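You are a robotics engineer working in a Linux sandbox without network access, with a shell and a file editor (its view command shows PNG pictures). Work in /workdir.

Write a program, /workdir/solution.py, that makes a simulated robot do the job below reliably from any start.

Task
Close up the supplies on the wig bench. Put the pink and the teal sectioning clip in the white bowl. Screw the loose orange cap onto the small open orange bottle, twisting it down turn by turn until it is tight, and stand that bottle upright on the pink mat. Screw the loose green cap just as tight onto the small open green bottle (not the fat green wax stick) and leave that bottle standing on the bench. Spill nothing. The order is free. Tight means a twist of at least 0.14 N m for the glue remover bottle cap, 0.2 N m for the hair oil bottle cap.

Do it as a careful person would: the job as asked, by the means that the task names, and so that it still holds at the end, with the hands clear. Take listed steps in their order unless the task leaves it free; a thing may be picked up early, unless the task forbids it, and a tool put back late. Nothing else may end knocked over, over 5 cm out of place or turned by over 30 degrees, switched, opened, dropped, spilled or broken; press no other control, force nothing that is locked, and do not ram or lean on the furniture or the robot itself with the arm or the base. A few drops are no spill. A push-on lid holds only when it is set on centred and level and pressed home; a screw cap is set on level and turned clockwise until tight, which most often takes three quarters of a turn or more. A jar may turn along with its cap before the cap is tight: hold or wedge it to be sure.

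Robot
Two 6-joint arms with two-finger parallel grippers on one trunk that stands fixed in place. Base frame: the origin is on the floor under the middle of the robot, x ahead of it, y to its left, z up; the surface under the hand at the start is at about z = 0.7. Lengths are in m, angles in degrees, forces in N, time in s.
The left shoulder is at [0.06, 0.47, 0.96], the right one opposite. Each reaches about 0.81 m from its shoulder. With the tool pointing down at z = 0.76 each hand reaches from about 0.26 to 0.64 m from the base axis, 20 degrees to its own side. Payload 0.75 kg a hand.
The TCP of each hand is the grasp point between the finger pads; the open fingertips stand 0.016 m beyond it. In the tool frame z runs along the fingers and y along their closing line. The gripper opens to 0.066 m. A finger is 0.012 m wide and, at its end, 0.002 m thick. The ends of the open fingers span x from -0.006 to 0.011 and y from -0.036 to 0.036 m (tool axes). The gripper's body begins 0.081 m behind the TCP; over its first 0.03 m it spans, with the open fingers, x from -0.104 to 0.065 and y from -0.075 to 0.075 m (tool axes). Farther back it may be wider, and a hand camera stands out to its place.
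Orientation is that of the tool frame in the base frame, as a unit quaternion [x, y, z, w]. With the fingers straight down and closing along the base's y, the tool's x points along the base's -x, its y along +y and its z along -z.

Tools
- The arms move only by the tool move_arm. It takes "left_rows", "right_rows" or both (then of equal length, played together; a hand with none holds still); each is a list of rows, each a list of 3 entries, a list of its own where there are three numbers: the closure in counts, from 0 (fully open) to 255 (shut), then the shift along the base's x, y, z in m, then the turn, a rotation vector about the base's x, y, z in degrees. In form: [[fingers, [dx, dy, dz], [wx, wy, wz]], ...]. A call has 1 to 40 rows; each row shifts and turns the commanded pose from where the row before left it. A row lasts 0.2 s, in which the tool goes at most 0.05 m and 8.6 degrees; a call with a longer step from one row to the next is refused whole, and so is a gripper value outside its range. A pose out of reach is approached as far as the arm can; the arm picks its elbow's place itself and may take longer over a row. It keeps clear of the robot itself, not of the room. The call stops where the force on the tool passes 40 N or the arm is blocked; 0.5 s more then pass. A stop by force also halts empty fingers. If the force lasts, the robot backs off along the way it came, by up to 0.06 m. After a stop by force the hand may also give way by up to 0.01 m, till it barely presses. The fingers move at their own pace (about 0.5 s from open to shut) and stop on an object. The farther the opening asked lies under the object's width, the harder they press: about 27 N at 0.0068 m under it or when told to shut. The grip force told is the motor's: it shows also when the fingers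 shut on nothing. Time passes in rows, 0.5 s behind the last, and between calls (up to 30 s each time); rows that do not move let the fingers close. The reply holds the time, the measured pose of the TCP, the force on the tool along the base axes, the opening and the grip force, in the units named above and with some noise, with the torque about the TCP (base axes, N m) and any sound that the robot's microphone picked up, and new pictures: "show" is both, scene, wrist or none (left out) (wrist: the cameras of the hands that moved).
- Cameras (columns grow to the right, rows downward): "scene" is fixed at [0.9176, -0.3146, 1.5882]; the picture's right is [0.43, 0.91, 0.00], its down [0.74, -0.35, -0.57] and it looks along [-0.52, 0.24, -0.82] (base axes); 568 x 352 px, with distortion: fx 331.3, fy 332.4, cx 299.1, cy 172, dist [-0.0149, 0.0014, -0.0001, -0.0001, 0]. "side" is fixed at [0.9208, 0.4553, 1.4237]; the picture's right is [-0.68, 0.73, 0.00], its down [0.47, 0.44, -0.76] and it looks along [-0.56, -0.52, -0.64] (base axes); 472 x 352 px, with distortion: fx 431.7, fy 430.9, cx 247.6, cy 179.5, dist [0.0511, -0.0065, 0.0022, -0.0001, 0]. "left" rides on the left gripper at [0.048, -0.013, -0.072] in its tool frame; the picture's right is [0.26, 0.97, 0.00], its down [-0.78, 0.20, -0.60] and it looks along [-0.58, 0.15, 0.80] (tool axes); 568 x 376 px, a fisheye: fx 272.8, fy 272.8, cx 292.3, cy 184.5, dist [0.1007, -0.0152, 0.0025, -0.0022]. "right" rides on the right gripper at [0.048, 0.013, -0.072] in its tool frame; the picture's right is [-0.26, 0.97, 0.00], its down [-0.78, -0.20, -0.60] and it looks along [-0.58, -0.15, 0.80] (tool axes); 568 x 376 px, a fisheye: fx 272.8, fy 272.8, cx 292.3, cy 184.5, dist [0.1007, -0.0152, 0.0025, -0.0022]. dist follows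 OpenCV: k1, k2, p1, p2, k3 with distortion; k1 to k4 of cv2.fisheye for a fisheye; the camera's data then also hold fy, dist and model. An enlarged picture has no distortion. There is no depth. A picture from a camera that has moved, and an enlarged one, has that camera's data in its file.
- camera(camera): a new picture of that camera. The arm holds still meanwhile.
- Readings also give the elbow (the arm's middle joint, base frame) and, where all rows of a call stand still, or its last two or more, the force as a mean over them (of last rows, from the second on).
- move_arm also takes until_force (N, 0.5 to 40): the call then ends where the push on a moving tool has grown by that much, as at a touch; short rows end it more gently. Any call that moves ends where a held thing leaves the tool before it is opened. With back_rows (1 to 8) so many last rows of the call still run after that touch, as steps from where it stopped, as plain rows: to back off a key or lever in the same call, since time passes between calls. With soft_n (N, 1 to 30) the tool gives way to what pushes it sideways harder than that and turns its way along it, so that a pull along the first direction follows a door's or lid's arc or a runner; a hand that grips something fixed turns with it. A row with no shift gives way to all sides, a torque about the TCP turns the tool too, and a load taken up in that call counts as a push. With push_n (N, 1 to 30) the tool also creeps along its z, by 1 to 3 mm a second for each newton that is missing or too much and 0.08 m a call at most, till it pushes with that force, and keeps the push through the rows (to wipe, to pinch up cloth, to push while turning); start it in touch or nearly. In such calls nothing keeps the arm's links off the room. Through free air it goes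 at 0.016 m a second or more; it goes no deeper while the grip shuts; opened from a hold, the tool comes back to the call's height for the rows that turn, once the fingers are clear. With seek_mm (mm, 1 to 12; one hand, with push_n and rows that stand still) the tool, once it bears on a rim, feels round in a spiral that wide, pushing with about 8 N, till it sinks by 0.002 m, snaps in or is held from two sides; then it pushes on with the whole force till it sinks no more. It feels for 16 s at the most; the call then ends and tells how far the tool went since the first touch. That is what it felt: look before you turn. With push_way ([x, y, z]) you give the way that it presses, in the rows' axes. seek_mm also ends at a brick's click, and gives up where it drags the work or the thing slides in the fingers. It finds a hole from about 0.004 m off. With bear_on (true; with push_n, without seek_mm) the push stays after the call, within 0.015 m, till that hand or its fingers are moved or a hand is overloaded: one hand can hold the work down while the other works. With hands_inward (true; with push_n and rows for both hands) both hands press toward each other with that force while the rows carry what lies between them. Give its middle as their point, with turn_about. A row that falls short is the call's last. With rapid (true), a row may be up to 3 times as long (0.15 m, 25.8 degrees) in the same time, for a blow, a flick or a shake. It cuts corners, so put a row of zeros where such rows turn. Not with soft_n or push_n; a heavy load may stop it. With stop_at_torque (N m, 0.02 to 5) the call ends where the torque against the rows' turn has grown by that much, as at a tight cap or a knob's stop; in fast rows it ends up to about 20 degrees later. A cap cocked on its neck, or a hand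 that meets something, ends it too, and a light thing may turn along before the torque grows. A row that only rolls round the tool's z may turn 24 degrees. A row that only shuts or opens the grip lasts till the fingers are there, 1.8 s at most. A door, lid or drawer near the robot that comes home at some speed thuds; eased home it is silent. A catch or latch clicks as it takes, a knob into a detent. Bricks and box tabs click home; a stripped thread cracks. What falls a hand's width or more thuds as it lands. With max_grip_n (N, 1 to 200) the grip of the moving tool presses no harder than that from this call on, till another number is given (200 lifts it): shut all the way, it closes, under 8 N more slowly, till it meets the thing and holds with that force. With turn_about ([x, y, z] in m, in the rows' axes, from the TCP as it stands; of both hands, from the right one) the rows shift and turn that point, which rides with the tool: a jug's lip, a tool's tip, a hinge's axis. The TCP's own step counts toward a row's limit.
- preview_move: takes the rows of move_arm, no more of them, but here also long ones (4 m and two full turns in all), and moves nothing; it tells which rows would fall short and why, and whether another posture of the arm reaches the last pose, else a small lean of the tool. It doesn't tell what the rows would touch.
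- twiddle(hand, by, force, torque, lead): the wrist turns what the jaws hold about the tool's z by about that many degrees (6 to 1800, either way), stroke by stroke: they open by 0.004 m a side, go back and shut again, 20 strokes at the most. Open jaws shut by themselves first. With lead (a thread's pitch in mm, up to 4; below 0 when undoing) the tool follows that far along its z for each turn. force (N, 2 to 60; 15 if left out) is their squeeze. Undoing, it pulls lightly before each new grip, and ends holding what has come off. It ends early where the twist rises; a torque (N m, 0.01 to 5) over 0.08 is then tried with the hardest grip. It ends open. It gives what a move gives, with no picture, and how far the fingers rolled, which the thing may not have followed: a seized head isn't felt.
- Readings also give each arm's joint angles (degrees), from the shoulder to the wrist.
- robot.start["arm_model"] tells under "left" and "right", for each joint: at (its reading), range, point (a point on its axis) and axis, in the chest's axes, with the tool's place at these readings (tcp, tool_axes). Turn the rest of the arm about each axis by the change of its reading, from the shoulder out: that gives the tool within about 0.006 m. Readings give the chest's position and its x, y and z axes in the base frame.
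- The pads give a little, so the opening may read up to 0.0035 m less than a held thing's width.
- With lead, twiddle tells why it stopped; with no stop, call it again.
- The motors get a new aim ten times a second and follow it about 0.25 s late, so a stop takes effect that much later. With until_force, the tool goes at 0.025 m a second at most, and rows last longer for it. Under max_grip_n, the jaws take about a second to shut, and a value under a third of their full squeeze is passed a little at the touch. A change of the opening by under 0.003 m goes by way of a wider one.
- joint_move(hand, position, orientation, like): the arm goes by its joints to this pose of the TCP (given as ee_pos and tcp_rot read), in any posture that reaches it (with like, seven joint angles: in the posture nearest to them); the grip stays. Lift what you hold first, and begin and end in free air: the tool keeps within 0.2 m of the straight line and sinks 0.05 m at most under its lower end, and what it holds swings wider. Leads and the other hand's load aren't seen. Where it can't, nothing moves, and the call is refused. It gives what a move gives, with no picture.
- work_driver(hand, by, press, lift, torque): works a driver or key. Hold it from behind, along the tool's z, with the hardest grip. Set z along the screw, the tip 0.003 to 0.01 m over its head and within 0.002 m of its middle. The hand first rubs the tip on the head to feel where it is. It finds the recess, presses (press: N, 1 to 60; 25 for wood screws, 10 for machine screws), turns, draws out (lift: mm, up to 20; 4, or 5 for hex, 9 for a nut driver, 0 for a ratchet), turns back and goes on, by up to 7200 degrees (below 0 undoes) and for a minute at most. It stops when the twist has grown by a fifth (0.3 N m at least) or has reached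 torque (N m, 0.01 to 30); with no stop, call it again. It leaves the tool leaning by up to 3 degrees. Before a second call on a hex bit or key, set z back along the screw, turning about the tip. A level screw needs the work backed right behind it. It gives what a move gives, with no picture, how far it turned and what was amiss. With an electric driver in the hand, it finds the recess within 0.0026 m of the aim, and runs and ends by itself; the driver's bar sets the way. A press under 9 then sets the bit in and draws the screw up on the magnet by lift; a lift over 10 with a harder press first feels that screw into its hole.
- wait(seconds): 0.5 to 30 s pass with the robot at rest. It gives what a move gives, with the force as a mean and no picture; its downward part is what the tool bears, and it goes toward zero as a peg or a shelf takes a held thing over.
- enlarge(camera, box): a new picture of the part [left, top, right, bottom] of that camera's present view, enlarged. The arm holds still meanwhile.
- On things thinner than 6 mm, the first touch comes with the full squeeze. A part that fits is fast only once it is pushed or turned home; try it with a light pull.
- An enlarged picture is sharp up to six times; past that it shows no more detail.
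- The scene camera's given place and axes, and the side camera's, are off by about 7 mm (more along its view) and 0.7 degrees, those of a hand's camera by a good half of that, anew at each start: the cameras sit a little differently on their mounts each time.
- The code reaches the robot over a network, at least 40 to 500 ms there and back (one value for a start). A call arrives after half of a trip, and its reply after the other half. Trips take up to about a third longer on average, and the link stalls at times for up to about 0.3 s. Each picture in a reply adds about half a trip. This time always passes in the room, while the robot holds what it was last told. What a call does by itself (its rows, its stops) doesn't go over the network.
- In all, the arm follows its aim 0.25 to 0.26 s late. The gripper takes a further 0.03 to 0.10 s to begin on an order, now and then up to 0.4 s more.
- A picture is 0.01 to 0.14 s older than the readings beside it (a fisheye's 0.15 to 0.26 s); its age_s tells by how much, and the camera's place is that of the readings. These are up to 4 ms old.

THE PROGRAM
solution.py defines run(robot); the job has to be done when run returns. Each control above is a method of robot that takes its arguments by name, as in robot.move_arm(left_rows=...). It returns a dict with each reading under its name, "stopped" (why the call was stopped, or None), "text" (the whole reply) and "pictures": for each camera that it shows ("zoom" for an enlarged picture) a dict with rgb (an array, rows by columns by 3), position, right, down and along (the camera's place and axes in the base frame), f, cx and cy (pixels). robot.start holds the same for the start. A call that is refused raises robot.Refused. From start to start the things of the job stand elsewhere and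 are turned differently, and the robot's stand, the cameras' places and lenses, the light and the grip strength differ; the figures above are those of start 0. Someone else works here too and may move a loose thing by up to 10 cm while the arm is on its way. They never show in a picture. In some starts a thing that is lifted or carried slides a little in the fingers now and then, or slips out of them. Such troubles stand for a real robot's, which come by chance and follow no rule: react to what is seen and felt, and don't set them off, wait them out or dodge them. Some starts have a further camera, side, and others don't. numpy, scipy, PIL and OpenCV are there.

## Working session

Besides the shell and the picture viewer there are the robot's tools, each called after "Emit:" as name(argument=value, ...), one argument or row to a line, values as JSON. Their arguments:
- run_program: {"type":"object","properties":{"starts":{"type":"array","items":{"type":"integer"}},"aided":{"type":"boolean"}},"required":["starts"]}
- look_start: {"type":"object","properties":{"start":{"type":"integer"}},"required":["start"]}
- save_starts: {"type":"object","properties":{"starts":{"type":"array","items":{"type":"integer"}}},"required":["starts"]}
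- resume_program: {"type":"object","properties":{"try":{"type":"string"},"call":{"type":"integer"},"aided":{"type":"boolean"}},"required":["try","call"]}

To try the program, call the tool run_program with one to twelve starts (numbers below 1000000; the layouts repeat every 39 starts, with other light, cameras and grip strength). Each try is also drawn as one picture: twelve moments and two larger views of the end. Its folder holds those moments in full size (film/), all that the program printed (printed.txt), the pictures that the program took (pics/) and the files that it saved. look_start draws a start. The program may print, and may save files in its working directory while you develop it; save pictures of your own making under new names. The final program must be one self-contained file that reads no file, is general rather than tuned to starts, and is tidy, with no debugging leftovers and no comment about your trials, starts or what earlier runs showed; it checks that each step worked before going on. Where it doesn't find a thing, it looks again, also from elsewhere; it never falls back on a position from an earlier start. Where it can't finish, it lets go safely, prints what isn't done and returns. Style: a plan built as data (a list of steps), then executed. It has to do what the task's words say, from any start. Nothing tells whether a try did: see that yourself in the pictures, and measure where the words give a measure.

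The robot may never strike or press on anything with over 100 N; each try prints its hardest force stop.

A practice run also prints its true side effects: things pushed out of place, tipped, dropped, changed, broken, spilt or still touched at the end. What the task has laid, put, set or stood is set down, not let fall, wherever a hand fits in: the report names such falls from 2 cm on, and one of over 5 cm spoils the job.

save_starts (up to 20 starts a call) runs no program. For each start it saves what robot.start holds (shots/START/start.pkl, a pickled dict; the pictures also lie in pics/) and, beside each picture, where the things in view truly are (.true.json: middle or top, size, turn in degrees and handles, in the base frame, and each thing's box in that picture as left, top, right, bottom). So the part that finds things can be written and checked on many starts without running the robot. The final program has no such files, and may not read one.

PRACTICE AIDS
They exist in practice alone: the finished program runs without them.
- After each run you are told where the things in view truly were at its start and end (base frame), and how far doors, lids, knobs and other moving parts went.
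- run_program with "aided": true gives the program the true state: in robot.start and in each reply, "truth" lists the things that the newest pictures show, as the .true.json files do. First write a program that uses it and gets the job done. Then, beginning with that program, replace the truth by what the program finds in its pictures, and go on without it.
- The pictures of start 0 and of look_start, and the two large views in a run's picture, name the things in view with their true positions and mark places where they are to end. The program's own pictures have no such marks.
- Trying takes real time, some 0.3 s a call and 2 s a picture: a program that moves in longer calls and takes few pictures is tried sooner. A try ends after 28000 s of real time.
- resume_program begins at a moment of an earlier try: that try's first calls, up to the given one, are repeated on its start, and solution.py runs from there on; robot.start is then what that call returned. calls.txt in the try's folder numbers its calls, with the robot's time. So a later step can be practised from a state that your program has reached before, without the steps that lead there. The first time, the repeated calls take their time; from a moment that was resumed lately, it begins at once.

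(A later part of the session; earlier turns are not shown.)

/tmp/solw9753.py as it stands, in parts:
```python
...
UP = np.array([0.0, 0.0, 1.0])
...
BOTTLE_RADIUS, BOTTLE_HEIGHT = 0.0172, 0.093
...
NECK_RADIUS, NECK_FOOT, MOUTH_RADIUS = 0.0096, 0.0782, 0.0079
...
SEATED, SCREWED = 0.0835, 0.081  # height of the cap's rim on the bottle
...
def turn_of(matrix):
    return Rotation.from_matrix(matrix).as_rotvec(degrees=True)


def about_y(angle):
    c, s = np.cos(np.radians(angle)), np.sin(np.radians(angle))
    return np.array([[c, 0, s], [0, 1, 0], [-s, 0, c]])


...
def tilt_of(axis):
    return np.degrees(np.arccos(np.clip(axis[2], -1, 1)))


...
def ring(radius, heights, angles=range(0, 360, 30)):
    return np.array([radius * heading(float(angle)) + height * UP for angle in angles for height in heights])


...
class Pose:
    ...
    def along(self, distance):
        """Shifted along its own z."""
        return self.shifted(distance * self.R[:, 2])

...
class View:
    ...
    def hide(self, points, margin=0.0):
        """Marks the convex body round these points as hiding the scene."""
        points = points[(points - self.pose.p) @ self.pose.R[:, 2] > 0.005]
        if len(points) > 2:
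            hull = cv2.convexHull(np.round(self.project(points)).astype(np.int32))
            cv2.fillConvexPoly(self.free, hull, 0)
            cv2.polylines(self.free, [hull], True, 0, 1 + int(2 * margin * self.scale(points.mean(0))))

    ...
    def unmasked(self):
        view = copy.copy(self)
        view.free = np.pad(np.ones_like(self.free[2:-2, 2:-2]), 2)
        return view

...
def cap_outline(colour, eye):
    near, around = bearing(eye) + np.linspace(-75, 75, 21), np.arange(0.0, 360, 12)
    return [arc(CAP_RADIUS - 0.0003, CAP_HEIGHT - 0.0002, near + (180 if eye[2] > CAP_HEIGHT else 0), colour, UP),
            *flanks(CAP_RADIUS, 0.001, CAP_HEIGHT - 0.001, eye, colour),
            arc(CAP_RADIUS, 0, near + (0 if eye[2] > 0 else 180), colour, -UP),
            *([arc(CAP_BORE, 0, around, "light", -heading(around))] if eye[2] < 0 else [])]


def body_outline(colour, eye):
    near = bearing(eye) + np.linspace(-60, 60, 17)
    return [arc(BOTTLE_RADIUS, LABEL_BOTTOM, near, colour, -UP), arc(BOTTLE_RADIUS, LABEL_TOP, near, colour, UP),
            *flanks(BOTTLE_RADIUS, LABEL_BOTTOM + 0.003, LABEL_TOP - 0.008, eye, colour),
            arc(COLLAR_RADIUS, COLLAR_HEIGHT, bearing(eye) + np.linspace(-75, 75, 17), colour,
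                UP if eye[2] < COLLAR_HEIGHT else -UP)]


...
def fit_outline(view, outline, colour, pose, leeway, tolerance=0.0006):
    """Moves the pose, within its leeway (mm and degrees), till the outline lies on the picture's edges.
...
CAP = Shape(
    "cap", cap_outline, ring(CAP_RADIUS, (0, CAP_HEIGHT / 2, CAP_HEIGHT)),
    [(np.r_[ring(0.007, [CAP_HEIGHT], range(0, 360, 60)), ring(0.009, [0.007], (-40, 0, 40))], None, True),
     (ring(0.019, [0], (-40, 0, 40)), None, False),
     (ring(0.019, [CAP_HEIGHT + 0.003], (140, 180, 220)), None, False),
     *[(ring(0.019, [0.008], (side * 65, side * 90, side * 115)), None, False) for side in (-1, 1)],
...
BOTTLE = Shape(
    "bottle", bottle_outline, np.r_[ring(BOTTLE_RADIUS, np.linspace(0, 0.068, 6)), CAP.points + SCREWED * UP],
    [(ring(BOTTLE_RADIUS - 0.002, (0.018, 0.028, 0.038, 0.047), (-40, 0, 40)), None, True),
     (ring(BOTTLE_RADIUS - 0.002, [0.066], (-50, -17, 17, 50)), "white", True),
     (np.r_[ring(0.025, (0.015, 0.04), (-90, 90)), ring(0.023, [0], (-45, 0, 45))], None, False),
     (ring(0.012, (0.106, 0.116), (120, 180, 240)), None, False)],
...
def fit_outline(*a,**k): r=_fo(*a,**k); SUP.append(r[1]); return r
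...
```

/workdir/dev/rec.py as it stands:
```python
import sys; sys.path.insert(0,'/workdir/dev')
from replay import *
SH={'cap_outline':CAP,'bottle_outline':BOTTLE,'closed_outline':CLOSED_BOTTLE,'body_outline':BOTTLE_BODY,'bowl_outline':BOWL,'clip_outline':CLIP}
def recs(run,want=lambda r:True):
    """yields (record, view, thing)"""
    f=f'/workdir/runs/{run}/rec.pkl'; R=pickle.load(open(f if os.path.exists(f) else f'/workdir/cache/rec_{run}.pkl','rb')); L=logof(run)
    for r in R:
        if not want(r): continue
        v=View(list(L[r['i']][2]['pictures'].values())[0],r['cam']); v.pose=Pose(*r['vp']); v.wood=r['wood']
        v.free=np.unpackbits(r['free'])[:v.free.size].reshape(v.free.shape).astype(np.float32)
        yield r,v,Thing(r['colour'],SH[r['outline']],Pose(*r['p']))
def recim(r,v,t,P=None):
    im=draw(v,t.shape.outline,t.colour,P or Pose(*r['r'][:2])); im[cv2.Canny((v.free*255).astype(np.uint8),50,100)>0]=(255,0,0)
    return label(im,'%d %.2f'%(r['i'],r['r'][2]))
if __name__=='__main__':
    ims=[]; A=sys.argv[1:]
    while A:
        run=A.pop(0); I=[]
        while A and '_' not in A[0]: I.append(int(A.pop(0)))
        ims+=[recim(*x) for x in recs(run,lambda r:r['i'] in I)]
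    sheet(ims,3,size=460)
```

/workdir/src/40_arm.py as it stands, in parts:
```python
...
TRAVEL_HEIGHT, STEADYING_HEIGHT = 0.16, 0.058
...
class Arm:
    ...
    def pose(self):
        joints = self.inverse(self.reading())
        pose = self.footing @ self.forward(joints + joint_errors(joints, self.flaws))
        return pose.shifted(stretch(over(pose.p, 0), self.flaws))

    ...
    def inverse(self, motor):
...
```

```bash
cd /workdir && grep -h "twists" runs/034_start*/trace.txt runs/033_start*/trace.txt | cut -c1-150
```

```text
253    twists [4, 6, -1, 2, 5, 2, 2, 5, 5, 9, 11, 7, 5, 6, 7, 6, 8, 8, 9, 12, 14, 12, 11, 12, 10, 11, 11] w 0.0224 []
279    twists [4, 8, 8, 8, 8, 3, 8, 10, 12, 12, 11, 16, 7, 3, 7, 10, 11, 8] w 0.0224 []
299    twists [8, 5, 10, 6, 10, 8, 5, 7, 16, 24, 29, 31] w 0.0227 []
512    twists [3, 0, 2, 1, 6, 1, 5, 3, 1, 4, 4, 10, 10, 5, 7, 10, 12, 8, 11, 8, 9, 14, 7, 8, 13, 5, 2] w 0.0224 []
539    twists [11, 4, 3, 3, 10, 3, 12, 0, 6, 7, 3, 4, 7, 6, 6, 9, 8, 9] w 0.0227 []
560    twists [3, 5, 10, 4, 8, 6, 12, 14, 21, 29, 37, 46] w 0.0224 []
313    twists [1, 4, 7, 3, 6, 2, 2, 0, 2, 3, 5, 2, 6, 4, 2, 4, 7, 11, 7, 5, 8, 10, 6, 8, 7, 10, 6] w 0.0224 []
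340    twists [-1, 11, 6, 6, 12, 9, 10, 5, 8, 2, 7, 3, 7, 7, 9, 2, 1, 10] w 0.0224 []
358    twists [3, 10, 6, 5, 9, 14, 20, 29, 36] w 0.0222 []
562    twists [5, 5, 2, 9, 7, 5, 4, 4, 2, 8, 11, 7, 5, 3, 2, 6, 5, 4, 8, 7, 11, 4, 9, 13, 8, 4, 6] w 0.022 []
588    twists [8, 5, 6, 7, 5, 11, 6, 8, 5, 11, 5, 9, 4, 2, 9, 3, 8, 2] w 0.0225 []
604    twists [14, 4, 4, 7, 12, 18, 26, 32, 47] w 0.0225 []
272    twists [4, 0, 4, 0, 6, 7, 0, 7, -1, 8, 1, 9, 2, 15, 6, 6, 3, 13, 6, 8, 15, 15, 10, 12, 13, 10, 13] w 0.0222 []
301    twists [6, 6, 16, 6, 14, 20, 12, 4, 15, 5, 6, 9, 8, 9, 14, 12, 9, 13] w 0.0223 []
320    twists [5, 3, 6, 5, 3, 7, 6, 10, 20, 27, 29] w 0.0224 []
523    twists [3, 7, 6, 8, -1, 8, -1, 6, 2, 6, -1, 7, 6, 2, 3, 4, 5, 4, 4, 10, 6, 10, 11, 10, 8, 9, 9] w 0.0223 []
548    twists [4, 6, 2, 2, 4, 7, 3, 6, 8, 8, 9, 9, 12, 11, 10, 11, 12, 1] w 0.0226 []
565    twists [2, 6, 5, 3, 6, 19, 23, 34, 39] w 0.0222 []
360    twists [10, 4, 4, 4, 2, 9, 6, 7, 6, 3, 5, 2, 3, 10, 8, 5, 10, 9, 5, 9, 10, 8, 12, 8, 10, 10, 5] w 0.0218 []
390    twists [3, 5, 5, 6, 6, 5, 12, 5, 9, 9, 5, 11, 6, 8, 6, 13, 9, 7] w 0.0221 []
416    twists [6, 4, 6, 8, 11, 10, 7, 14, 21, 26, 34] w 0.0224 []
608    twists [2, 9, 3, 8, -1, 6, 1, 5, 6, 5, -1, -1, 10, 4, 10, 0, 5, 3, 3, 11, 9, 13, 12, 15, 10, 11, 11] w 0.0224 []
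636    twists [9, 4, 7, 6, 5, 14, 15, 4, 6, 7, 9, 8, 15, 7, 8, 10, 8, 4] w 0.0223 []
654    twists [3, 6, 7, 7, 7, 14, 26, 39, 42] w 0.0223 []
256    twists [1, -3, 0, -1, -1, 0, -2, 0, 6, 1, -1, 11, 3, 8, 11, 7, 8, 8, 6, 12, 7, 10, 7, 9, 1, 7, 6] w 0.0224 []
284    twists [6, 6, 1, 10, 7, 7, 1, 10, 12, 1, 6, 8, 6, 0, 6, 4, 7, 11] w 0.0224 []
303    twists [10, 10, 10, 10, 8, 7, 6, 9, 21, 27, 35] w 0.0218 []
523    twists [8, 0, -3, -2, 8, 8, 8, 7, 6, 2, 4, 11, 0, 13, 9, 6, 9, 1, 11, 3, 3, 11, 8, 4, 9, 4, -3] w 0.0224 []
551    twists [-1, 12, 8, 12, 11, 1, 12, 12, 9, 12, 11, 8, 8, 6, 5, 13, 3, 4] w 0.0224 []
574    twists [6, 4, 13, 11, 6, 22, 33, 38] w 0.0224 []
282    twists [2, 3, 4, 2, 1, 6, 1, 3, 4, 2, 13, 6, 9, 5, 8, 4, 10, 6, 9, 7, 9, 8, 4, 7, 9, 8, 6] w 0.0222 []
311    twists [8, 8, 5, 5, 5, 7, 8, 4, 9, 9, 6, 5, 11, 10, 9, 3, 8, 4] w 0.0222 []
329    twists [14, 5, 13, 10, 13, 21, 23, 37] w 0.022 []
403    twists [2, 2, 1, 4, 4, 4, -1, 4, 4, 31, 40] w 0.0225 []
573    twists [4, 3, 4, 1, 4, 5, 1, 4, 6, 0, 0, 3, 6, 6, 5, 7, 6, 6, 6, 7, 4, 4, 7, 5, 4, 4, 5] w 0.022 []
601    twists [7, 6, 9, 7, 4, 11, 8, 5, 8, 8, 7, 12, 6, 4, 11, 7, 6, 6] w 0.022 []
620    twists [2, 5, 5, 7, 4, 6, 9, 19, 22, 28, 43] w 0.0225 []
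316    twists [8, 3, 4, 4, 3, 3, 4, 3, 5, 4, 6, 9, 1, 4, 8, 3, 2, 8, 4, 7, 6, 3, 4, 3, 2, 2, 3] w 0.0224 []
345    twists [3, 9, 8, 9, 8, 9, 8, 9, 9, 6, 10, 8, 6, 7, 9, 8, 10, 6] w 0.022 []
365    twists [5, 4, 8, 8, 11, 16, 20, 26, 34] w 0.022 []
638    twists [4, 6, 5, 3, 4, 6, 4, -1, 5, 6, 5, 5, 7, 5, 10, 10, 10, 15, 7, 13, 10, 8, 7, 7, 5, 8, 7] w 0.0224 []
664    twists [5, 5, 8, 6, 9, 8, 8, 9, 10, 9, 15, 14, 4, 7, 12, 9, 11, 3] w 0.0224 []
691    twists [7, 3, 7, 7, 6, 13, 21, 32, 43] w 0.0224 []
301    twists [5, 7, 2, 3, 0, 0, 6, -1, -1, 0, 3, 5, 5, 6, 4, -1, 2, 4, 3, 0, 5, 0, 8, 5, 6, 1, 3] w 0.0222 []
333    twists [5, 3, 6, 5, 8, 10, 7, 4, 5, 12, 10, 6, 10, 12, 11, 6, 4, 8] w 0.0225 []
353    twists [4, 4, 3, 4, 2, 6, 8, 14, 19, 28, 32] w 0.0227 []
560    twists [-1, 0, 0, 3, 2, 0, 6, 3, 2, 8, 2, 9, 8, 3, 9, 6, 7, 7, 7, 8, 5, 11, 1, 9, 4, 6, 10] w 0.0222 []
589    twists [7, 2, 1, 8, 9, 0, 6, 5, 3, 5, 5, 6, 7, 7, 10, 8, 6, 4] w 0.0225 []
610    twists [2, 3, 7, 7, 9, 18, 27, 39, 46] w 0.0225 []
272    twists [10, 4, 4, -2, 11, 8, -2, 6, 1, 3, 0, 9, 2, 3, 6, -2, 0, 2, 5, 3, 6, 2, 6, 6, 10, 6, 4] w 0.0224 []
301    twists [5, 11, 10, 12, 12, 11, 10, 10, 11, 11, 8, 6, 11, 2, 12, 4, 4, 6] w 0.0224 []
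316    twists [4, 10, 13, 12, 13, 25, 27, 28] w 0.0226 []
515    twists [5, 4, 7, 6, 1, 0, 5, 4, 5, 5, 2, 6, 8, 9, 7, 3, 10, 6, 7, 10, 10, 3, 7, 5, 9, 9, 9] w 0.0224 []
544    twists [7, 5, 5, 12, 6, 7, 5, 7, 12, 6, 8, 10, 11, 1, 7, 4, 8, 5] w 0.0226 []
571    twists [8, 3, 7, 6, 8, 18, 26, 29, 29, 17, 35, 32, 25, 41] w 0.0216 []
255    twists [5, 6, 4, 1, -1, 0, -2, 5, 3, 7, 7, 3, 7, 3, 4, 5, 8, 9, 7, 8, 8] w 0.0225 []
277    twists [7, 6, 4, 3, 8, 7, 5, 8, 7, 3, 5, 7] w 0.0223 []
302    twists [6, 9, 4, 3, 6, 7, 10, 6, 8, 5, 1, 7] w 0.0223 []
321    twists [12, 4, 6, 10, 8, 21, 22, 34] w 0.0223 []
534    twists [6, 11, 7, 5, -3, 13, 8, 7, 10, 13, 7, 12, 0, 8, 10, 0, 7, 11, 5, 13, 2, -4, -2, -3, -1, 1, 4] w 0.0223 []
560    twists [17, 12, 12, 10, 16, 12, 4, 16, 3, 8, 2, 0, -1, 0, 1, 0, -4, 3] w 0.0223 []
580    twists [4, 2, -1, 1, 1, 27, 26, 26, 35, 45] w 0.0223 []
277    twists [6, 4, 1, 0, 3, 5, 3, -2, 4, 7, 4, 4, 3, 7, 3, 2, 5, 5, 8, 3, 10, 10, 8, 10, 8, 9, 4] w 0.0223 []
306    twists [6, 7, 8, 7, 7, 10, 11, 10, 8, 10, 5, 10, 11, 9, 9, 6, 8, 11] w 0.0223 []
322    twists [8, 5, 8, 5, 12, 8, 18, 25, 32] w 0.0223 []
533    twists [3, 3, -2, 3, 5, 0, -2, 2, 11, 1, 10, 5, 6, 7, 4, 8, 9, 9, 7, 8, 11, 7, 7, 8, 9, 10, 7] w 0.0223 []
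559    twists [6, 7, 6, 4, 7, 5, 9, 8, 6, 9, 12, 8, 10, 7, 9, 7, 8, 7] w 0.0225 []
577    twists [8, 5, 4, 6, 10, 19, 23, 34, 42] w 0.0223 []
311    twists [4, 1, 7, -2, 2, 2, 7, 3, 2, 10, 8, 11, 7, 13, 7, 9, 6, 9, 10, 10, 10, 8, 8, 4, 5, 11, 4] w 0.0224 []
338    twists [7, 8, 11, 6, 10, 10, 7, 8, 11, 7, 11, 4, 7, 9, 7, 7, 8, 7] w 0.0224 []
358    twists [9, 11, 8, 9, 9, 17, 24, 31] w 0.0224 []
590    twists [-3, 3, 5, 1, 8, -1, 10, 0, 8, 9, 10, 9, 7, 8, 13, 5, 5, 7, 3, 10, 2, 7, 8, 1, 8, 12, 2] w 0.0224 []
617    twists [12, 8, 10, 9, 11, 3, 10, 6, 8, 11, 2, 7, 7, 8, 10, 6, 9, 8] w 0.0224 []
639    twists [2, 2, 7, 4, 12, 17, 31, 37, 19, 48] w 0.0224 []
270    twists [2, 10, 7, -4, 0, 2, 8, -3, 4, 13, 10, 10, 3, 10, 9, 9, 4, 1, 12, 9, 7, 10, 3, 9, 10, 10, 10] w 0.022 []
296    twists [3, 2, 3, 10, 4, 2, 5, 4, 11, 8, 4, 6, 6, 11, 6, 10, 7, 7] w 0.0225 []
313    twists [9, 8, 8, 14, 10, 14, 23, 25, 37] w 0.0225 []
512    twists [7, -2, 9, 6, 1, 5, -3, 3, 1, 10, 3, 13, 6, 7, 11, 14, 6, 13, 10, 1, 11, 9, 10, 9, 8, 11, 9] w 0.022 []
545    twists [10, 8, 12, 12, 5, 10, 10, 10, 4, 5, 11, 9, 7, 7, 11, 9, 5, 4] w 0.0225 []
563    twists [6, 6, 9, 8, 15, 9, 6, 7, 25, 29, 38] w 0.0225 []
318    twists [6, 6, 5, 4, 5, 6, 1, 2, 5, 8, 4, 4, 5, 2, 5, 7, 10, 4, 8, 9, 4, 3, 10, 6, 6, 12, 4] w 0.0224 []
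347    twists [11, 8, 7, 6, 4, 6, 7, 3, 7, 7, 7, 3, 7, 6, 6, 9, 9, 6] w 0.0224 []
369    twists [7, 6, 8, 7, 6, 17, 17, 27, 34] w 0.0222 []
583    twists [3, 4, -1, 3, 3, -2, 1, 1, 1, 9, 2, 9, 9, 10, 7, 8, 9, 7, 10, 8, 0, 7, 2, 5, 4, 7, 4] w 0.022 []
613    twists [4, 7, 3, 9, 2, 5, 3, 5, 4, 7, 4, 4, 6, 5, 7, 6, 9, 6] w 0.0226 []
628    twists [5, 10, -2, 8, 12, 20, 31, 45] w 0.0222 []
314    twists [1, 2, 3, 4, 0, 1, 4, 2, 2, 5, 6, 5, 5, 5, 9, 3, 7, 5, 9, 9, 8, 4, 9, 8, 9, 5, 9] w 0.0222 []
346    twists [4, 6, 6, 9, 4, 5, 12, 9, 8, 4, 13, 11, 12, 5, 7, 9, 5, 10] w 0.022 []
361    twists [7, 4, 4, 3, 13, 15, 24, 33] w 0.0222 []
585    twists [6, 1, 1, 1, 5, 0, 1, 3, 4, 11, 8, 4, 7, 9, 4, 7, 8, 5, 1, 5, 2] w 0.0222 []
604    twists [7, 7, 8, 8, 6, 5, 4, 9, 8, 2, 8, 9] w 0.0222 []
626    twists [4, 3, 5, 6, 1, 8, 4, 5, 5, 3, 1, 5] w 0.0222 []
644    twists [9, 2, 7, 4, 5, 8, 4, 15, 25, 32, 43] w 0.0225 []
279    twists [2, 3, 4, 3, 2, 3, 5, -1, 4, 5, 8, 8, 3, 4, 8, 7, 7, -2, 2, 6, 5, 3, 5, 5, 3, 7, 8] w 0.0224 []
307    twists [5, 3, -1, 2, 6, 6, 8, 6, 7, 7, 8, 9, 11, 1, 7, 7, 7, 3] w 0.0224 []
323    twists [7, 6, 7, 6, 12, 18, 20, 28, 33] w 0.0221 []
526    twists [10, 8, 6, 5, 7, 5, 3, 5, 5, 4, 0, 6, 8, 2, 6, 4, 3, 10, 4, 6, 6, 11, 8, 8, 3, 7, 3] w 0.0221 []
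551    twists [2, 8, 8, 5, 6, 10, 4, 2, 6, 1, 5, 4, 9, 5, 7, 9, 6, 4] w 0.0224 []
570    twists [7, 4, 11, 11, 9, 19, 24, 28, 38, 39] w 0.0224 []
```

```bash
cd /workdir && python dev/rec.py 034_start175 334 335 408 409
```

```text
(no output)
```

View /workdir/view/a.png

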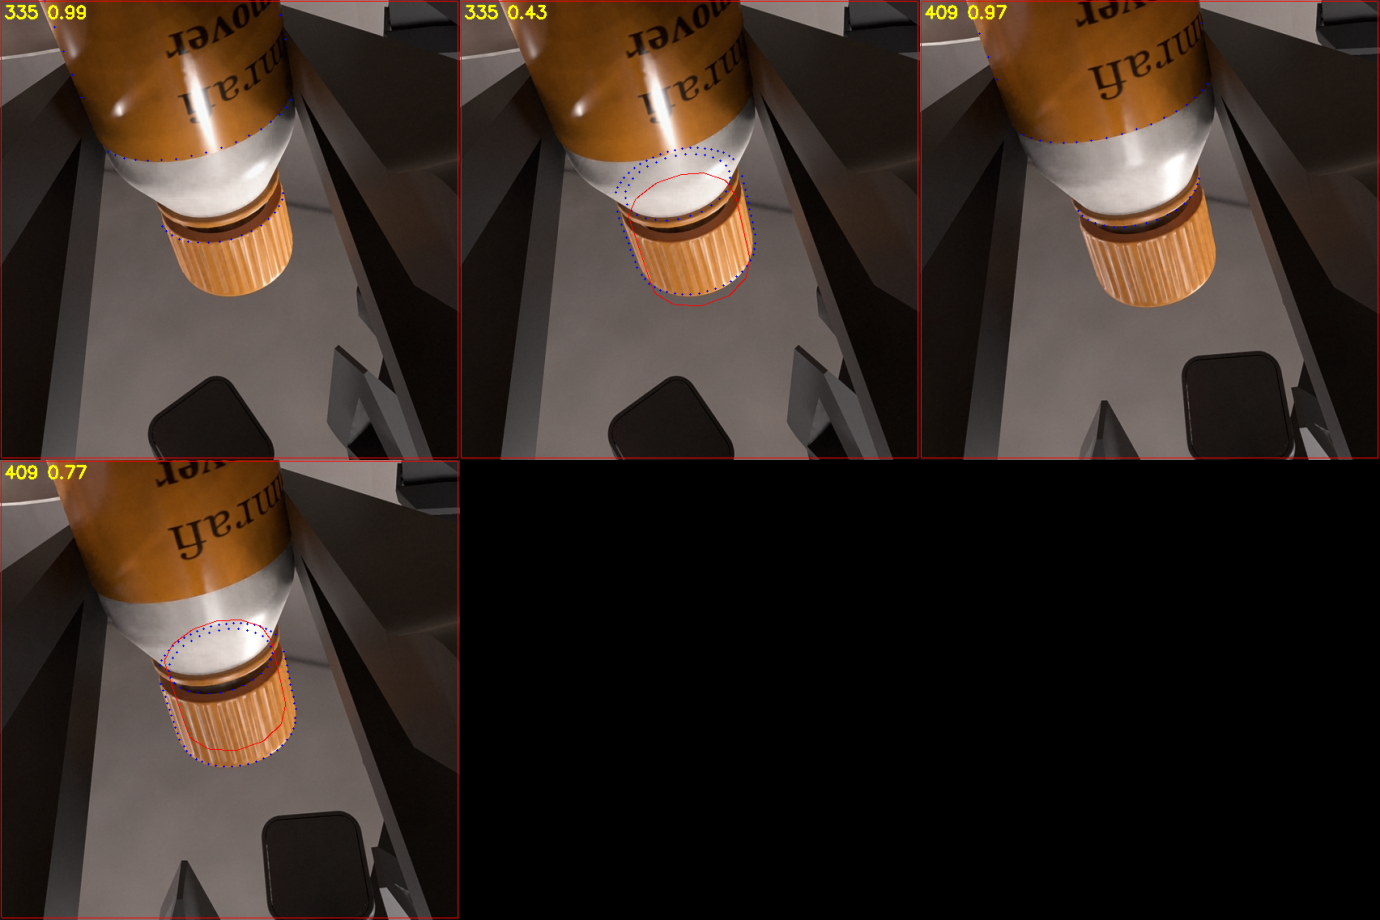

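```bash
cd /workdir && cat dev/replay.py | head -40; cat > dev/capchk.py <<'E'
import sys,glob; sys.path.insert(0,'/workdir/dev')
from rec import *
def nocollar(c,e): return body_outline(c,e)[:-1]
def shoulder(c,e):
    return body_outline(c,e)[:-1]+[(p+SCREWED*UP,*r) for p,*r in cap_outline(c,e-SCREWED*UP)[1:3]]
for run in sorted(os.path.basename(p) for p in glob.glob('/workdir/runs/03[234]_start*')):
    R=list(recs(run,lambda r:r['outline']=='body_outline'))
    for r,v,t in R:
        out=[]
        for o in (body_outline,nocollar,shoulder,closed_outline):
            w=v.unmasked()
            b,s=fit_outline(w,o,t.colour,t.pose,(2,2,2,.7,.7,0),BOTTLE.tolerance)
            w.hide(b(ring(NECK_RADIUS,(NECK_FOOT,BOTTLE_HEIGHT))),0.0005)
            c,s2=fit_outline(w,cap_outline,t.colour,b.along(SCREWED),(.5,.5,3,2,2,0),CAP.tolerance)
            q=b.inverse()@c
            out.append('%.2f %.2f z%.1f t%.1f'%(s,s2,q.p[2]*1e3,tilt_of(q.R[:,2])))
        print(run,r['i'],t.colour[0],' | '.join(out))
E
python dev/capchk.py
```

```text
import sys,glob,pickle,types,os
os.environ['OMP_NUM_THREADS']='1'
src=''.join(open(f).read() for f in sorted(glob.glob('/workdir/src/*.py')))+open('/workdir/dev/wrap.py').read()
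if 'SRC' in os.environ: src=open(os.environ['SRC']).read()
solw=sys.modules['solw']=types.ModuleType('solw'); open('/tmp/solw%d.py'%os.getpid(),'w').write(src); exec(compile(src,'/tmp/solw%d.py'%os.getpid(),'exec'),solw.__dict__)
from solw import *
class End(BaseException): pass
def logof(run): return pickle.load(open(glob.glob(f'/workdir/runs/{run}/log.pkl')[-1],'rb'))
class Fake:
    class Refused(Exception): pass
    def __init__(s,log,upto): s.log=log; s.i=0; s.start=log[0][2]; s.upto=upto
    def __getattr__(s,name):
        def f(**k):
            s.i+=1
            if s.i>=len(s.log) or s.i>s.upto: raise End
            n,kk,d=s.log[s.i]
            if n!=name or kk.get('camera')!=k.get('camera'): print('diverged at',s.i,n,name); raise End
            return d
        return f
KEEP=[1]
def replay(run,upto=10**9,keep=1):
    OBJ['keep']=keep
    try: solw.run(Fake(logof(run),upto),'/tmp/trace.txt')
    except End: pass
    return OBJ
def sheet(ims,n=3,name='a',size=None):
    if size: ims=[cv2.resize(i,None,fx=size/max(i.shape[:2]),fy=size/max(i.shape[:2]),interpolation=cv2.INTER_AREA) for i in ims]
    H=max(i.shape[0] for i in ims);W=max(i.shape[1] for i in ims)
    ims=[np.pad(i,((0,H-i.shape[0]),(0,W-i.shape[1]),(0,0))) for i in ims]
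    while len(ims)%n: ims.append(ims[0]*0)
    cv2.imwrite(f'/workdir/view/{name}.png',np.vstack([np.hstack(ims[i:i+n]) for i in range(0,len(ims),n)])[:,:,::-1])
def label(im,t): im=im.copy(); cv2.putText(im,str(t),(5,22),0,.7,(255,255,0),2); return im
def draw(v,outline,colour,pose,im=None,col=(0,0,255)):
    im=v.rgb.copy() if im is None else im
    for pts,*_ in outline(colour,pose.inverse()(v.pose.p)):
        for u in v.project(pose(pts)): cv2.circle(im,tuple(np.round(u).astype(int)),1,col,-1)
    return im
def mapim(e):
    b=e.bench; im=np.zeros(b.heights.shape+(3,),np.uint8); im[b.top>0]=70; im[b.bare()>.026]=(0,120,0); im[b.covered()]=(200,200,0); im[b.mat()>0]=(255,100,200)
    for p in b.tall_points():
032_start120 311 o 0.96 0.87 z81.1 t0.5 | 0.98 0.88 z81.6 t1.4 | 0.94 0.91 z81.6 t0.2 | 0.98 0.89 z81.1 t0.1
032_start120 569 g 0.92 0.89 z80.3 t0.1 | 0.86 0.91 z80.2 t0.5 | 0.93 0.87 z81.8 t0.3 | 0.96 0.89 z80.7 t0.4
032_start123 292 o 0.99 0.85 z80.6 t1.0 | 1.00 0.84 z80.1 t1.1 | 0.98 0.85 z80.7 t0.6 | 0.96 0.83 z81.1 t0.4
032_start123 543 g 0.97 0.83 z80.5 t0.4 | 0.96 0.83 z80.2 t0.7 | 0.94 0.85 z80.7 t0.3 | 0.93 0.85 z81.0 t0.2
032_start130 331 o 0.97 0.89 z80.3 t0.7 | 1.00 0.85 z79.9 t0.3 | 0.88 0.93 z80.6 t0.8 | 1.00 0.91 z80.9 t0.6
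032_start130 611 g 0.93 0.87 z80.3 t0.2 | 0.87 0.87 z80.0 t0.6 | 0.94 0.93 z81.0 t0.4 | 0.96 0.91 z80.9 t0.3
032_start132 376 o 0.93 0.91 z80.6 t0.9 | 0.94 0.88 z81.0 t2.0 | 0.92 0.91 z80.6 t0.1 | 0.97 0.91 z80.9 t0.1
032_start132 681 g 0.93 0.89 z80.3 t0.9 | 0.91 0.87 z79.9 t1.3 | 0.93 0.89 z80.4 t0.7 | 0.94 0.93 z80.9 t0.5
032_start136 335 o 0.97 0.89 z80.1 t0.5 | 1.00 0.77 z79.5 t0.2 | 0.95 0.85 z79.8 t0.7 | 1.00 0.93 z80.6 t0.3
032_start136 745 g 0.97 0.82 z79.9 t0.5 | 1.00 0.77 z79.4 t0.8 | 0.93 0.76 z79.5 t0.1 | 0.96 0.85 z80.7 t0.2
032_start138 417 o 0.90 0.92 z80.4 t1.6 | 1.00 0.92 z80.6 t1.8 | 1.00 0.88 z80.3 t0.5 | 0.99 0.88 z80.7 t0.5
032_start138 830 g 0.95 0.67 z79.6 t1.3 | 1.00 0.65 z78.7 t1.4 | 0.79 0.67 z79.2 t0.4 | 0.99 0.89 z80.7 t0.5
032_start139 322 o 0.92 0.83 z80.1 t0.7 | 1.00 0.75 z79.3 t1.1 | 0.90 0.78 z79.5 t0.2 | 0.94 0.82 z81.1 t0.7
032_start139 572 g 0.97 0.87 z81.8 t0.7 | 1.00 0.94 z83.3 t0.5 | 0.90 0.94 z84.2 t0.2 | 0.96 0.88 z81.3 t0.4
032_start140 334 o 0.97 0.89 z80.6 t0.5 | 0.95 0.87 z80.3 t0.9 | 0.98 0.93 z80.8 t0.5 | 0.99 0.93 z81.0 t0.4
032_start140 681 g 0.98 0.91 z80.7 t0.5 | 0.82 0.86 z80.2 t0.6 | 0.96 0.91 z80.8 t0.2 | 0.97 0.89 z81.0 t0.2
032_start143 390 o 1.00 0.89 z80.4 t0.5 | 1.00 0.85 z80.0 t0.7 | 0.98 0.89 z80.4 t0.4 | 1.00 0.89 z80.9 t0.2
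032_start143 655 g 0.96 0.89 z80.3 t0.4 | 0.94 0.85 z79.9 t0.7 | 0.95 0.89 z80.3 t0.3 | 0.98 0.91 z80.8 t0.2
033_start144 371 o 0.97 0.84 z80.2 t0.6 | 1.00 0.79 z79.8 t1.1 | 0.90 0.80 z80.5 t0.8 | 0.93 0.74 z81.0 t1.1
033_start144 697 g 0.95 0.83 z80.3 t0.4 | 0.93 0.83 z79.9 t0.8 | 0.93 0.83 z80.3 t0.4 | 0.93 0.86 z81.0 t0.6
033_start145 359 o 0.92 0.89 z80.2 t0.8 | 1.00 0.82 z80.0 t1.7 | 0.95 0.85 z80.0 t0.1 | 0.98 0.83 z80.9 t0.3
033_start145 616 g 1.00 0.78 z80.2 t0.6 | 1.00 0.79 z79.8 t0.9 | 0.97 0.87 z80.6 t0.5 | 0.97 0.87 z81.0 t0.5
033_start146 322 o 1.00 0.78 z80.6 t0.8 | 1.00 0.89 z80.0 t0.3 | 0.98 0.87 z81.1 t0.6 | 0.95 0.84 z81.0 t0.6
033_start146 577 g 0.95 0.89 z80.0 t0.6 | 0.90 0.78 z79.2 t0.7 | 0.79 0.87 z80.0 t0.7 | 0.93 0.80 z80.9 t0.6
033_start148 327 o 0.87 0.48 z75.9 t1.7 | 0.96 0.49 z75.9 t1.8 | 0.85 0.47 z76.2 t1.0 | 0.76 0.66 z78.8 t0.7
033_start148 586 g 0.98 0.87 z80.7 t0.3 | 0.97 0.89 z81.1 t0.3 | 0.91 0.84 z81.6 t0.4 | 0.98 0.87 z81.0 t0.2
033_start150 328 o 1.00 0.87 z80.6 t0.5 | 1.00 0.87 z80.2 t0.9 | 1.00 0.87 z80.7 t0.4 | 0.99 0.91 z81.0 t0.4
033_start150 583 g 0.98 0.88 z80.3 t0.5 | 0.96 0.88 z80.3 t0.7 | 0.95 0.86 z80.6 t0.4 | 0.96 0.83 z80.9 t0.3
033_start151 364 o 1.00 0.89 z80.5 t0.7 | 1.00 0.88 z80.1 t1.0 | 1.00 0.87 z80.7 t0.3 | 1.00 0.85 z80.9 t0.6
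033_start151 645 g 0.95 0.82 z80.1 t1.5 | 1.00 0.82 z79.7 t2.0 | 0.88 0.86 z80.3 t0.7 | 0.92 0.90 z80.8 t0.5
033_start154 319 o 0.99 0.87 z80.3 t0.6 | 1.00 0.87 z80.0 t0.5 | 0.99 0.91 z80.8 t0.6 | 1.00 0.91 z81.0 t0.5
033_start154 569 g 0.95 0.87 z80.5 t0.7 | 0.91 0.85 z79.9 t0.6 | 0.94 0.89 z80.8 t0.5 | 0.97 0.91 z81.0 t0.4
033_start155 375 o 0.95 0.89 z80.3 t1.0 | 0.95 0.76 z79.7 t1.4 | 0.98 0.89 z80.4 t0.6 | 1.00 0.87 z81.0 t0.7
033_start155 634 g 1.00 0.85 z80.3 t0.9 | 1.00 0.81 z79.9 t1.2 | 0.93 0.85 z80.5 t0.5 | 0.93 0.80 z80.9 t0.6
033_start175 367 o 0.93 0.85 z79.8 t0.7 | 1.00 0.78 z79.2 t1.0 | 0.95 0.78 z79.4 t0.2 | 0.90 0.74 z80.9 t0.6
033_start175 650 g 0.97 0.80 z79.2 t1.0 | 0.96 0.64 z78.4 t1.2 | 0.99 0.66 z78.6 t0.4 | 0.98 0.87 z80.2 t0.7
033_start179 329 o 1.00 0.89 z80.5 t0.3 | 1.00 0.87 z80.1 t0.6 | 1.00 0.91 z80.5 t0.3 | 0.99 0.89 z80.9 t0.2
033_start179 576 g 0.90 0.86 z80.5 t0.5 | 0.92 0.81 z80.1 t0.9 | 0.87 0.93 z81.7 t0.6 | 0.86 0.80 z81.0 t0.6
034_start151 305 o 1.00 0.87 z80.3 t0.4 | 0.99 0.83 z79.9 t0.4 | 1.00 0.87 z80.0 t0.3 | 0.98 0.88 z80.8 t0.3
034_start151 566 g 0.97 0.79 z80.3 t0.8 | 0.94 0.73 z80.1 t1.1 | 0.96 0.88 z80.8 t0.7 | 0.96 0.90 z81.0 t0.7
034_start156 364 o 1.00 0.87 z80.3 t0.8 | 1.00 0.69 z79.6 t1.2 | 1.00 0.91 z80.5 t0.8 | 0.98 0.93 z81.1 t0.6
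034_start156 610 g 0.97 0.83 z80.2 t0.7 | 0.95 0.80 z79.9 t1.0 | 0.90 0.82 z80.3 t0.7 | 0.91 0.80 z80.9 t0.7
034_start157 326 o 0.94 0.83 z80.3 t0.9 | 1.00 0.82 z79.7 t1.3 | 1.00 0.83 z80.2 t0.5 | 0.98 0.89 z80.9 t0.2
034_start157 571 g 0.92 0.85 z80.4 t0.8 | 0.90 0.89 z80.3 t1.3 | 0.89 0.93 z81.2 t0.5 | 0.93 0.90 z81.0 t0.6
034_start158 422 o 1.00 0.91 z80.3 t0.4 | 1.00 0.85 z80.0 t0.5 | 0.93 0.91 z80.3 t0.4 | 0.99 0.89 z80.8 t0.3
034_start158 660 g 0.93 0.78 z80.5 t0.6 | 0.82 0.87 z80.1 t0.5 | 0.94 0.93 z81.1 t0.5 | 0.97 0.93 z81.0 t0.5
034_start160 309 o 0.98 0.89 z79.9 t0.5 | 1.00 0.77 z79.2 t0.9 | 1.00 0.85 z79.7 t0.3 | 1.00 0.91 z80.8 t0.2
034_start160 580 g 0.95 0.80 z79.7 t1.3 | 1.00 0.65 z78.8 t1.2 | 0.99 0.68 z79.0 t0.5 | 0.98 0.91 z80.5 t0.3
034_start175 335 o 0.99 0.43 z73.6 t1.6 | 1.00 0.45 z74.4 t1.7 | 0.82 0.41 z74.3 t1.3 | 0.58 0.61 z78.0 t0.6
034_start175 409 o 0.97 0.77 z79.8 t0.4 | 1.00 0.75 z79.1 t0.3 | 0.90 0.75 z79.4 t0.5 | 0.96 0.82 z80.9 t0.5
034_start175 626 g 1.00 0.78 z80.2 t0.3 | 1.00 0.76 z79.9 t0.4 | 0.90 0.78 z80.1 t0.2 | 0.99 0.85 z81.0 t0.8
```

```bash
cd /workdir && cat > dev/capchk.py <<'E'
import sys,glob; sys.path.insert(0,'/workdir/dev')
from rec import *
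for run in sorted(os.path.basename(p) for p in glob.glob('/workdir/runs/03[0-9]_start*')):
    try: R=list(recs(run,lambda r:r['outline']=='body_outline'))
    except Exception as e: continue
    for r,v,t in R:
        out=[]
        for sw in (-12,-6,0,6,12):
            w=v.unmasked()
            g=t.pose@Pose(STEADYING_HEIGHT*UP,about_y(sw)).along(-STEADYING_HEIGHT)
            b,s=fit_outline(w,body_outline,t.colour,g,(2,2,2,1.5,1.5,0),BOTTLE.tolerance)
            w.hide(b(ring(NECK_RADIUS,(NECK_FOOT,BOTTLE_HEIGHT))),0.0005)
            c,s2=fit_outline(w,cap_outline,t.colour,b.along(SCREWED),(.5,.5,3,2,2,0),CAP.tolerance)
            q=b.inverse()@c
            out.append('%.2f %.2f z%.1f %3.0f'%(s,s2,q.p[2]*1e3,turn_of((t.pose.inverse()@b).R)[1]))
        print(run[2:].replace('start',''),r['i'],t.colour[0],' | '.join(out))
E
python dev/capchk.py | awk 'NR%4==0 || /148|175|138/'
```

```text
0_63 720 g 0.79 0.27 z78.9 -11 | 0.92 0.66 z78.6  -3 | 0.95 0.82 z79.6   1 | 1.00 0.89 z81.2   4 | 0.78 0.93 z83.6   8
0_75 648 g 0.63 0.22 z78.4 -10 | 0.75 0.48 z78.2  -3 | 0.89 0.69 z80.4   1 | 0.86 0.74 z81.8   5 | 0.70 0.72 z83.8   9
1_80 569 g 0.89 0.79 z79.0  -7 | 0.96 0.85 z79.8  -4 | 0.96 0.85 z80.7  -0 | 0.91 0.83 z81.9   3 | 0.68 0.94 z84.7   8
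1_95 548 g 0.74 0.47 z75.0  -9 | 0.85 0.78 z79.4  -3 | 0.97 0.87 z80.5   0 | 0.93 0.88 z82.0   4 | 0.63 0.89 z84.5   8
1_98 648 g 0.78 0.23 z78.1 -11 | 0.88 0.66 z78.9  -3 | 0.98 0.77 z80.1   1 | 0.97 0.83 z81.4   4 | 0.77 0.82 z83.2   8
2_123 543 g 0.74 0.27 z73.7 -11 | 0.80 0.72 z79.3  -3 | 0.96 0.83 z80.7   0 | 0.96 0.86 z82.3   4 | 0.72 0.93 z84.4   8
2_132 681 g 0.74 0.24 z77.0 -11 | 0.91 0.89 z79.7  -3 | 0.93 0.89 z80.5   1 | 0.91 0.93 z81.4   4 | 0.91 0.93 z82.6   8
2_138 417 o 0.81 0.23 z77.8 -12 | 0.86 0.81 z79.0  -4 | 0.87 0.90 z80.3  -1 | 0.95 0.92 z82.3   3 | 0.75 0.94 z84.2   8
2_138 830 g 0.77 0.21 z78.8 -11 | 0.93 0.59 z78.6  -2 | 0.98 0.75 z79.9   1 | 0.99 0.91 z81.6   5 | 0.69 0.96 z83.7   9
2_140 681 g 0.82 0.66 z78.0  -8 | 0.94 0.87 z79.7  -3 | 0.98 0.91 z81.1   1 | 0.92 0.91 z82.3   4 | 0.71 0.90 z83.5   8
3_144 697 g 0.82 0.70 z78.8  -7 | 0.86 0.81 z79.5  -3 | 0.95 0.83 z80.5   0 | 0.94 0.90 z81.7   4 | 0.79 0.90 z83.3   8
3_146 577 g 0.93 0.84 z79.0  -6 | 0.92 0.77 z79.7  -2 | 0.95 0.89 z80.3   1 | 0.92 0.93 z81.4   5 | 0.87 0.91 z82.7   8
3_148 327 o 0.64 0.17 z78.2 -10 | 0.84 0.30 z73.4  -5 | 0.86 0.63 z78.2   3 | 0.98 0.84 z79.9   6 | 0.90 0.91 z81.9  10
3_148 586 g 0.79 0.73 z78.8  -8 | 0.90 0.85 z79.5  -4 | 0.97 0.87 z80.5  -1 | 0.94 0.89 z81.8   3 | 0.74 0.89 z83.4   7
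3_150 583 g 0.71 0.27 z77.3  -9 | 0.80 0.81 z79.4  -4 | 0.98 0.88 z80.3  -0 | 0.96 0.92 z81.9   4 | 0.74 0.95 z83.3   7
3_154 569 g 0.78 0.21 z78.2 -11 | 0.91 0.85 z79.6  -3 | 0.95 0.87 z80.6   0 | 0.93 0.91 z81.7   4 | 0.72 0.93 z84.2   8
3_175 367 o 0.76 0.29 z77.6 -11 | 0.93 0.66 z78.4  -3 | 0.98 0.86 z80.0   1 | 0.97 0.90 z81.8   4 | 0.82 0.83 z84.3   8
3_175 650 g 0.69 0.19 z78.0 -11 | 0.92 0.71 z78.5  -2 | 0.95 0.82 z79.6   1 | 0.98 0.89 z81.1   5 | 0.74 0.88 z83.4   9
4_151 566 g 0.79 0.74 z78.7  -7 | 0.92 0.80 z79.5  -3 | 0.96 0.83 z80.3   0 | 0.95 0.82 z81.8   4 | 0.54 0.89 z84.0   8
4_157 571 g 0.73 0.33 z74.7 -10 | 0.92 0.83 z79.6  -3 | 0.93 0.83 z80.4   0 | 0.91 0.93 z81.5   3 | 0.65 0.82 z83.7   8
4_160 580 g 0.65 0.24 z78.3 -11 | 0.80 0.69 z78.5  -3 | 0.98 0.87 z80.1   1 | 0.94 0.91 z81.5   5 | 0.69 0.93 z83.4   9
4_175 335 o 0.56 0.26 z79.0  -9 | 0.79 0.35 z74.0  -4 | 1.00 0.42 z73.7   0 | 0.98 0.75 z79.3   7 | 0.93 0.88 z81.5  10
4_175 409 o 0.93 0.28 z77.3 -11 | 0.93 0.62 z78.2  -3 | 1.00 0.75 z80.1   1 | 1.00 0.86 z81.7   4 | 0.74 0.89 z84.3   9
4_175 626 g 0.79 0.20 z77.9 -11 | 0.90 0.79 z79.3  -3 | 1.00 0.80 z80.2   0 | 1.00 0.83 z81.6   4 | 0.72 0.90 z83.9   8
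```

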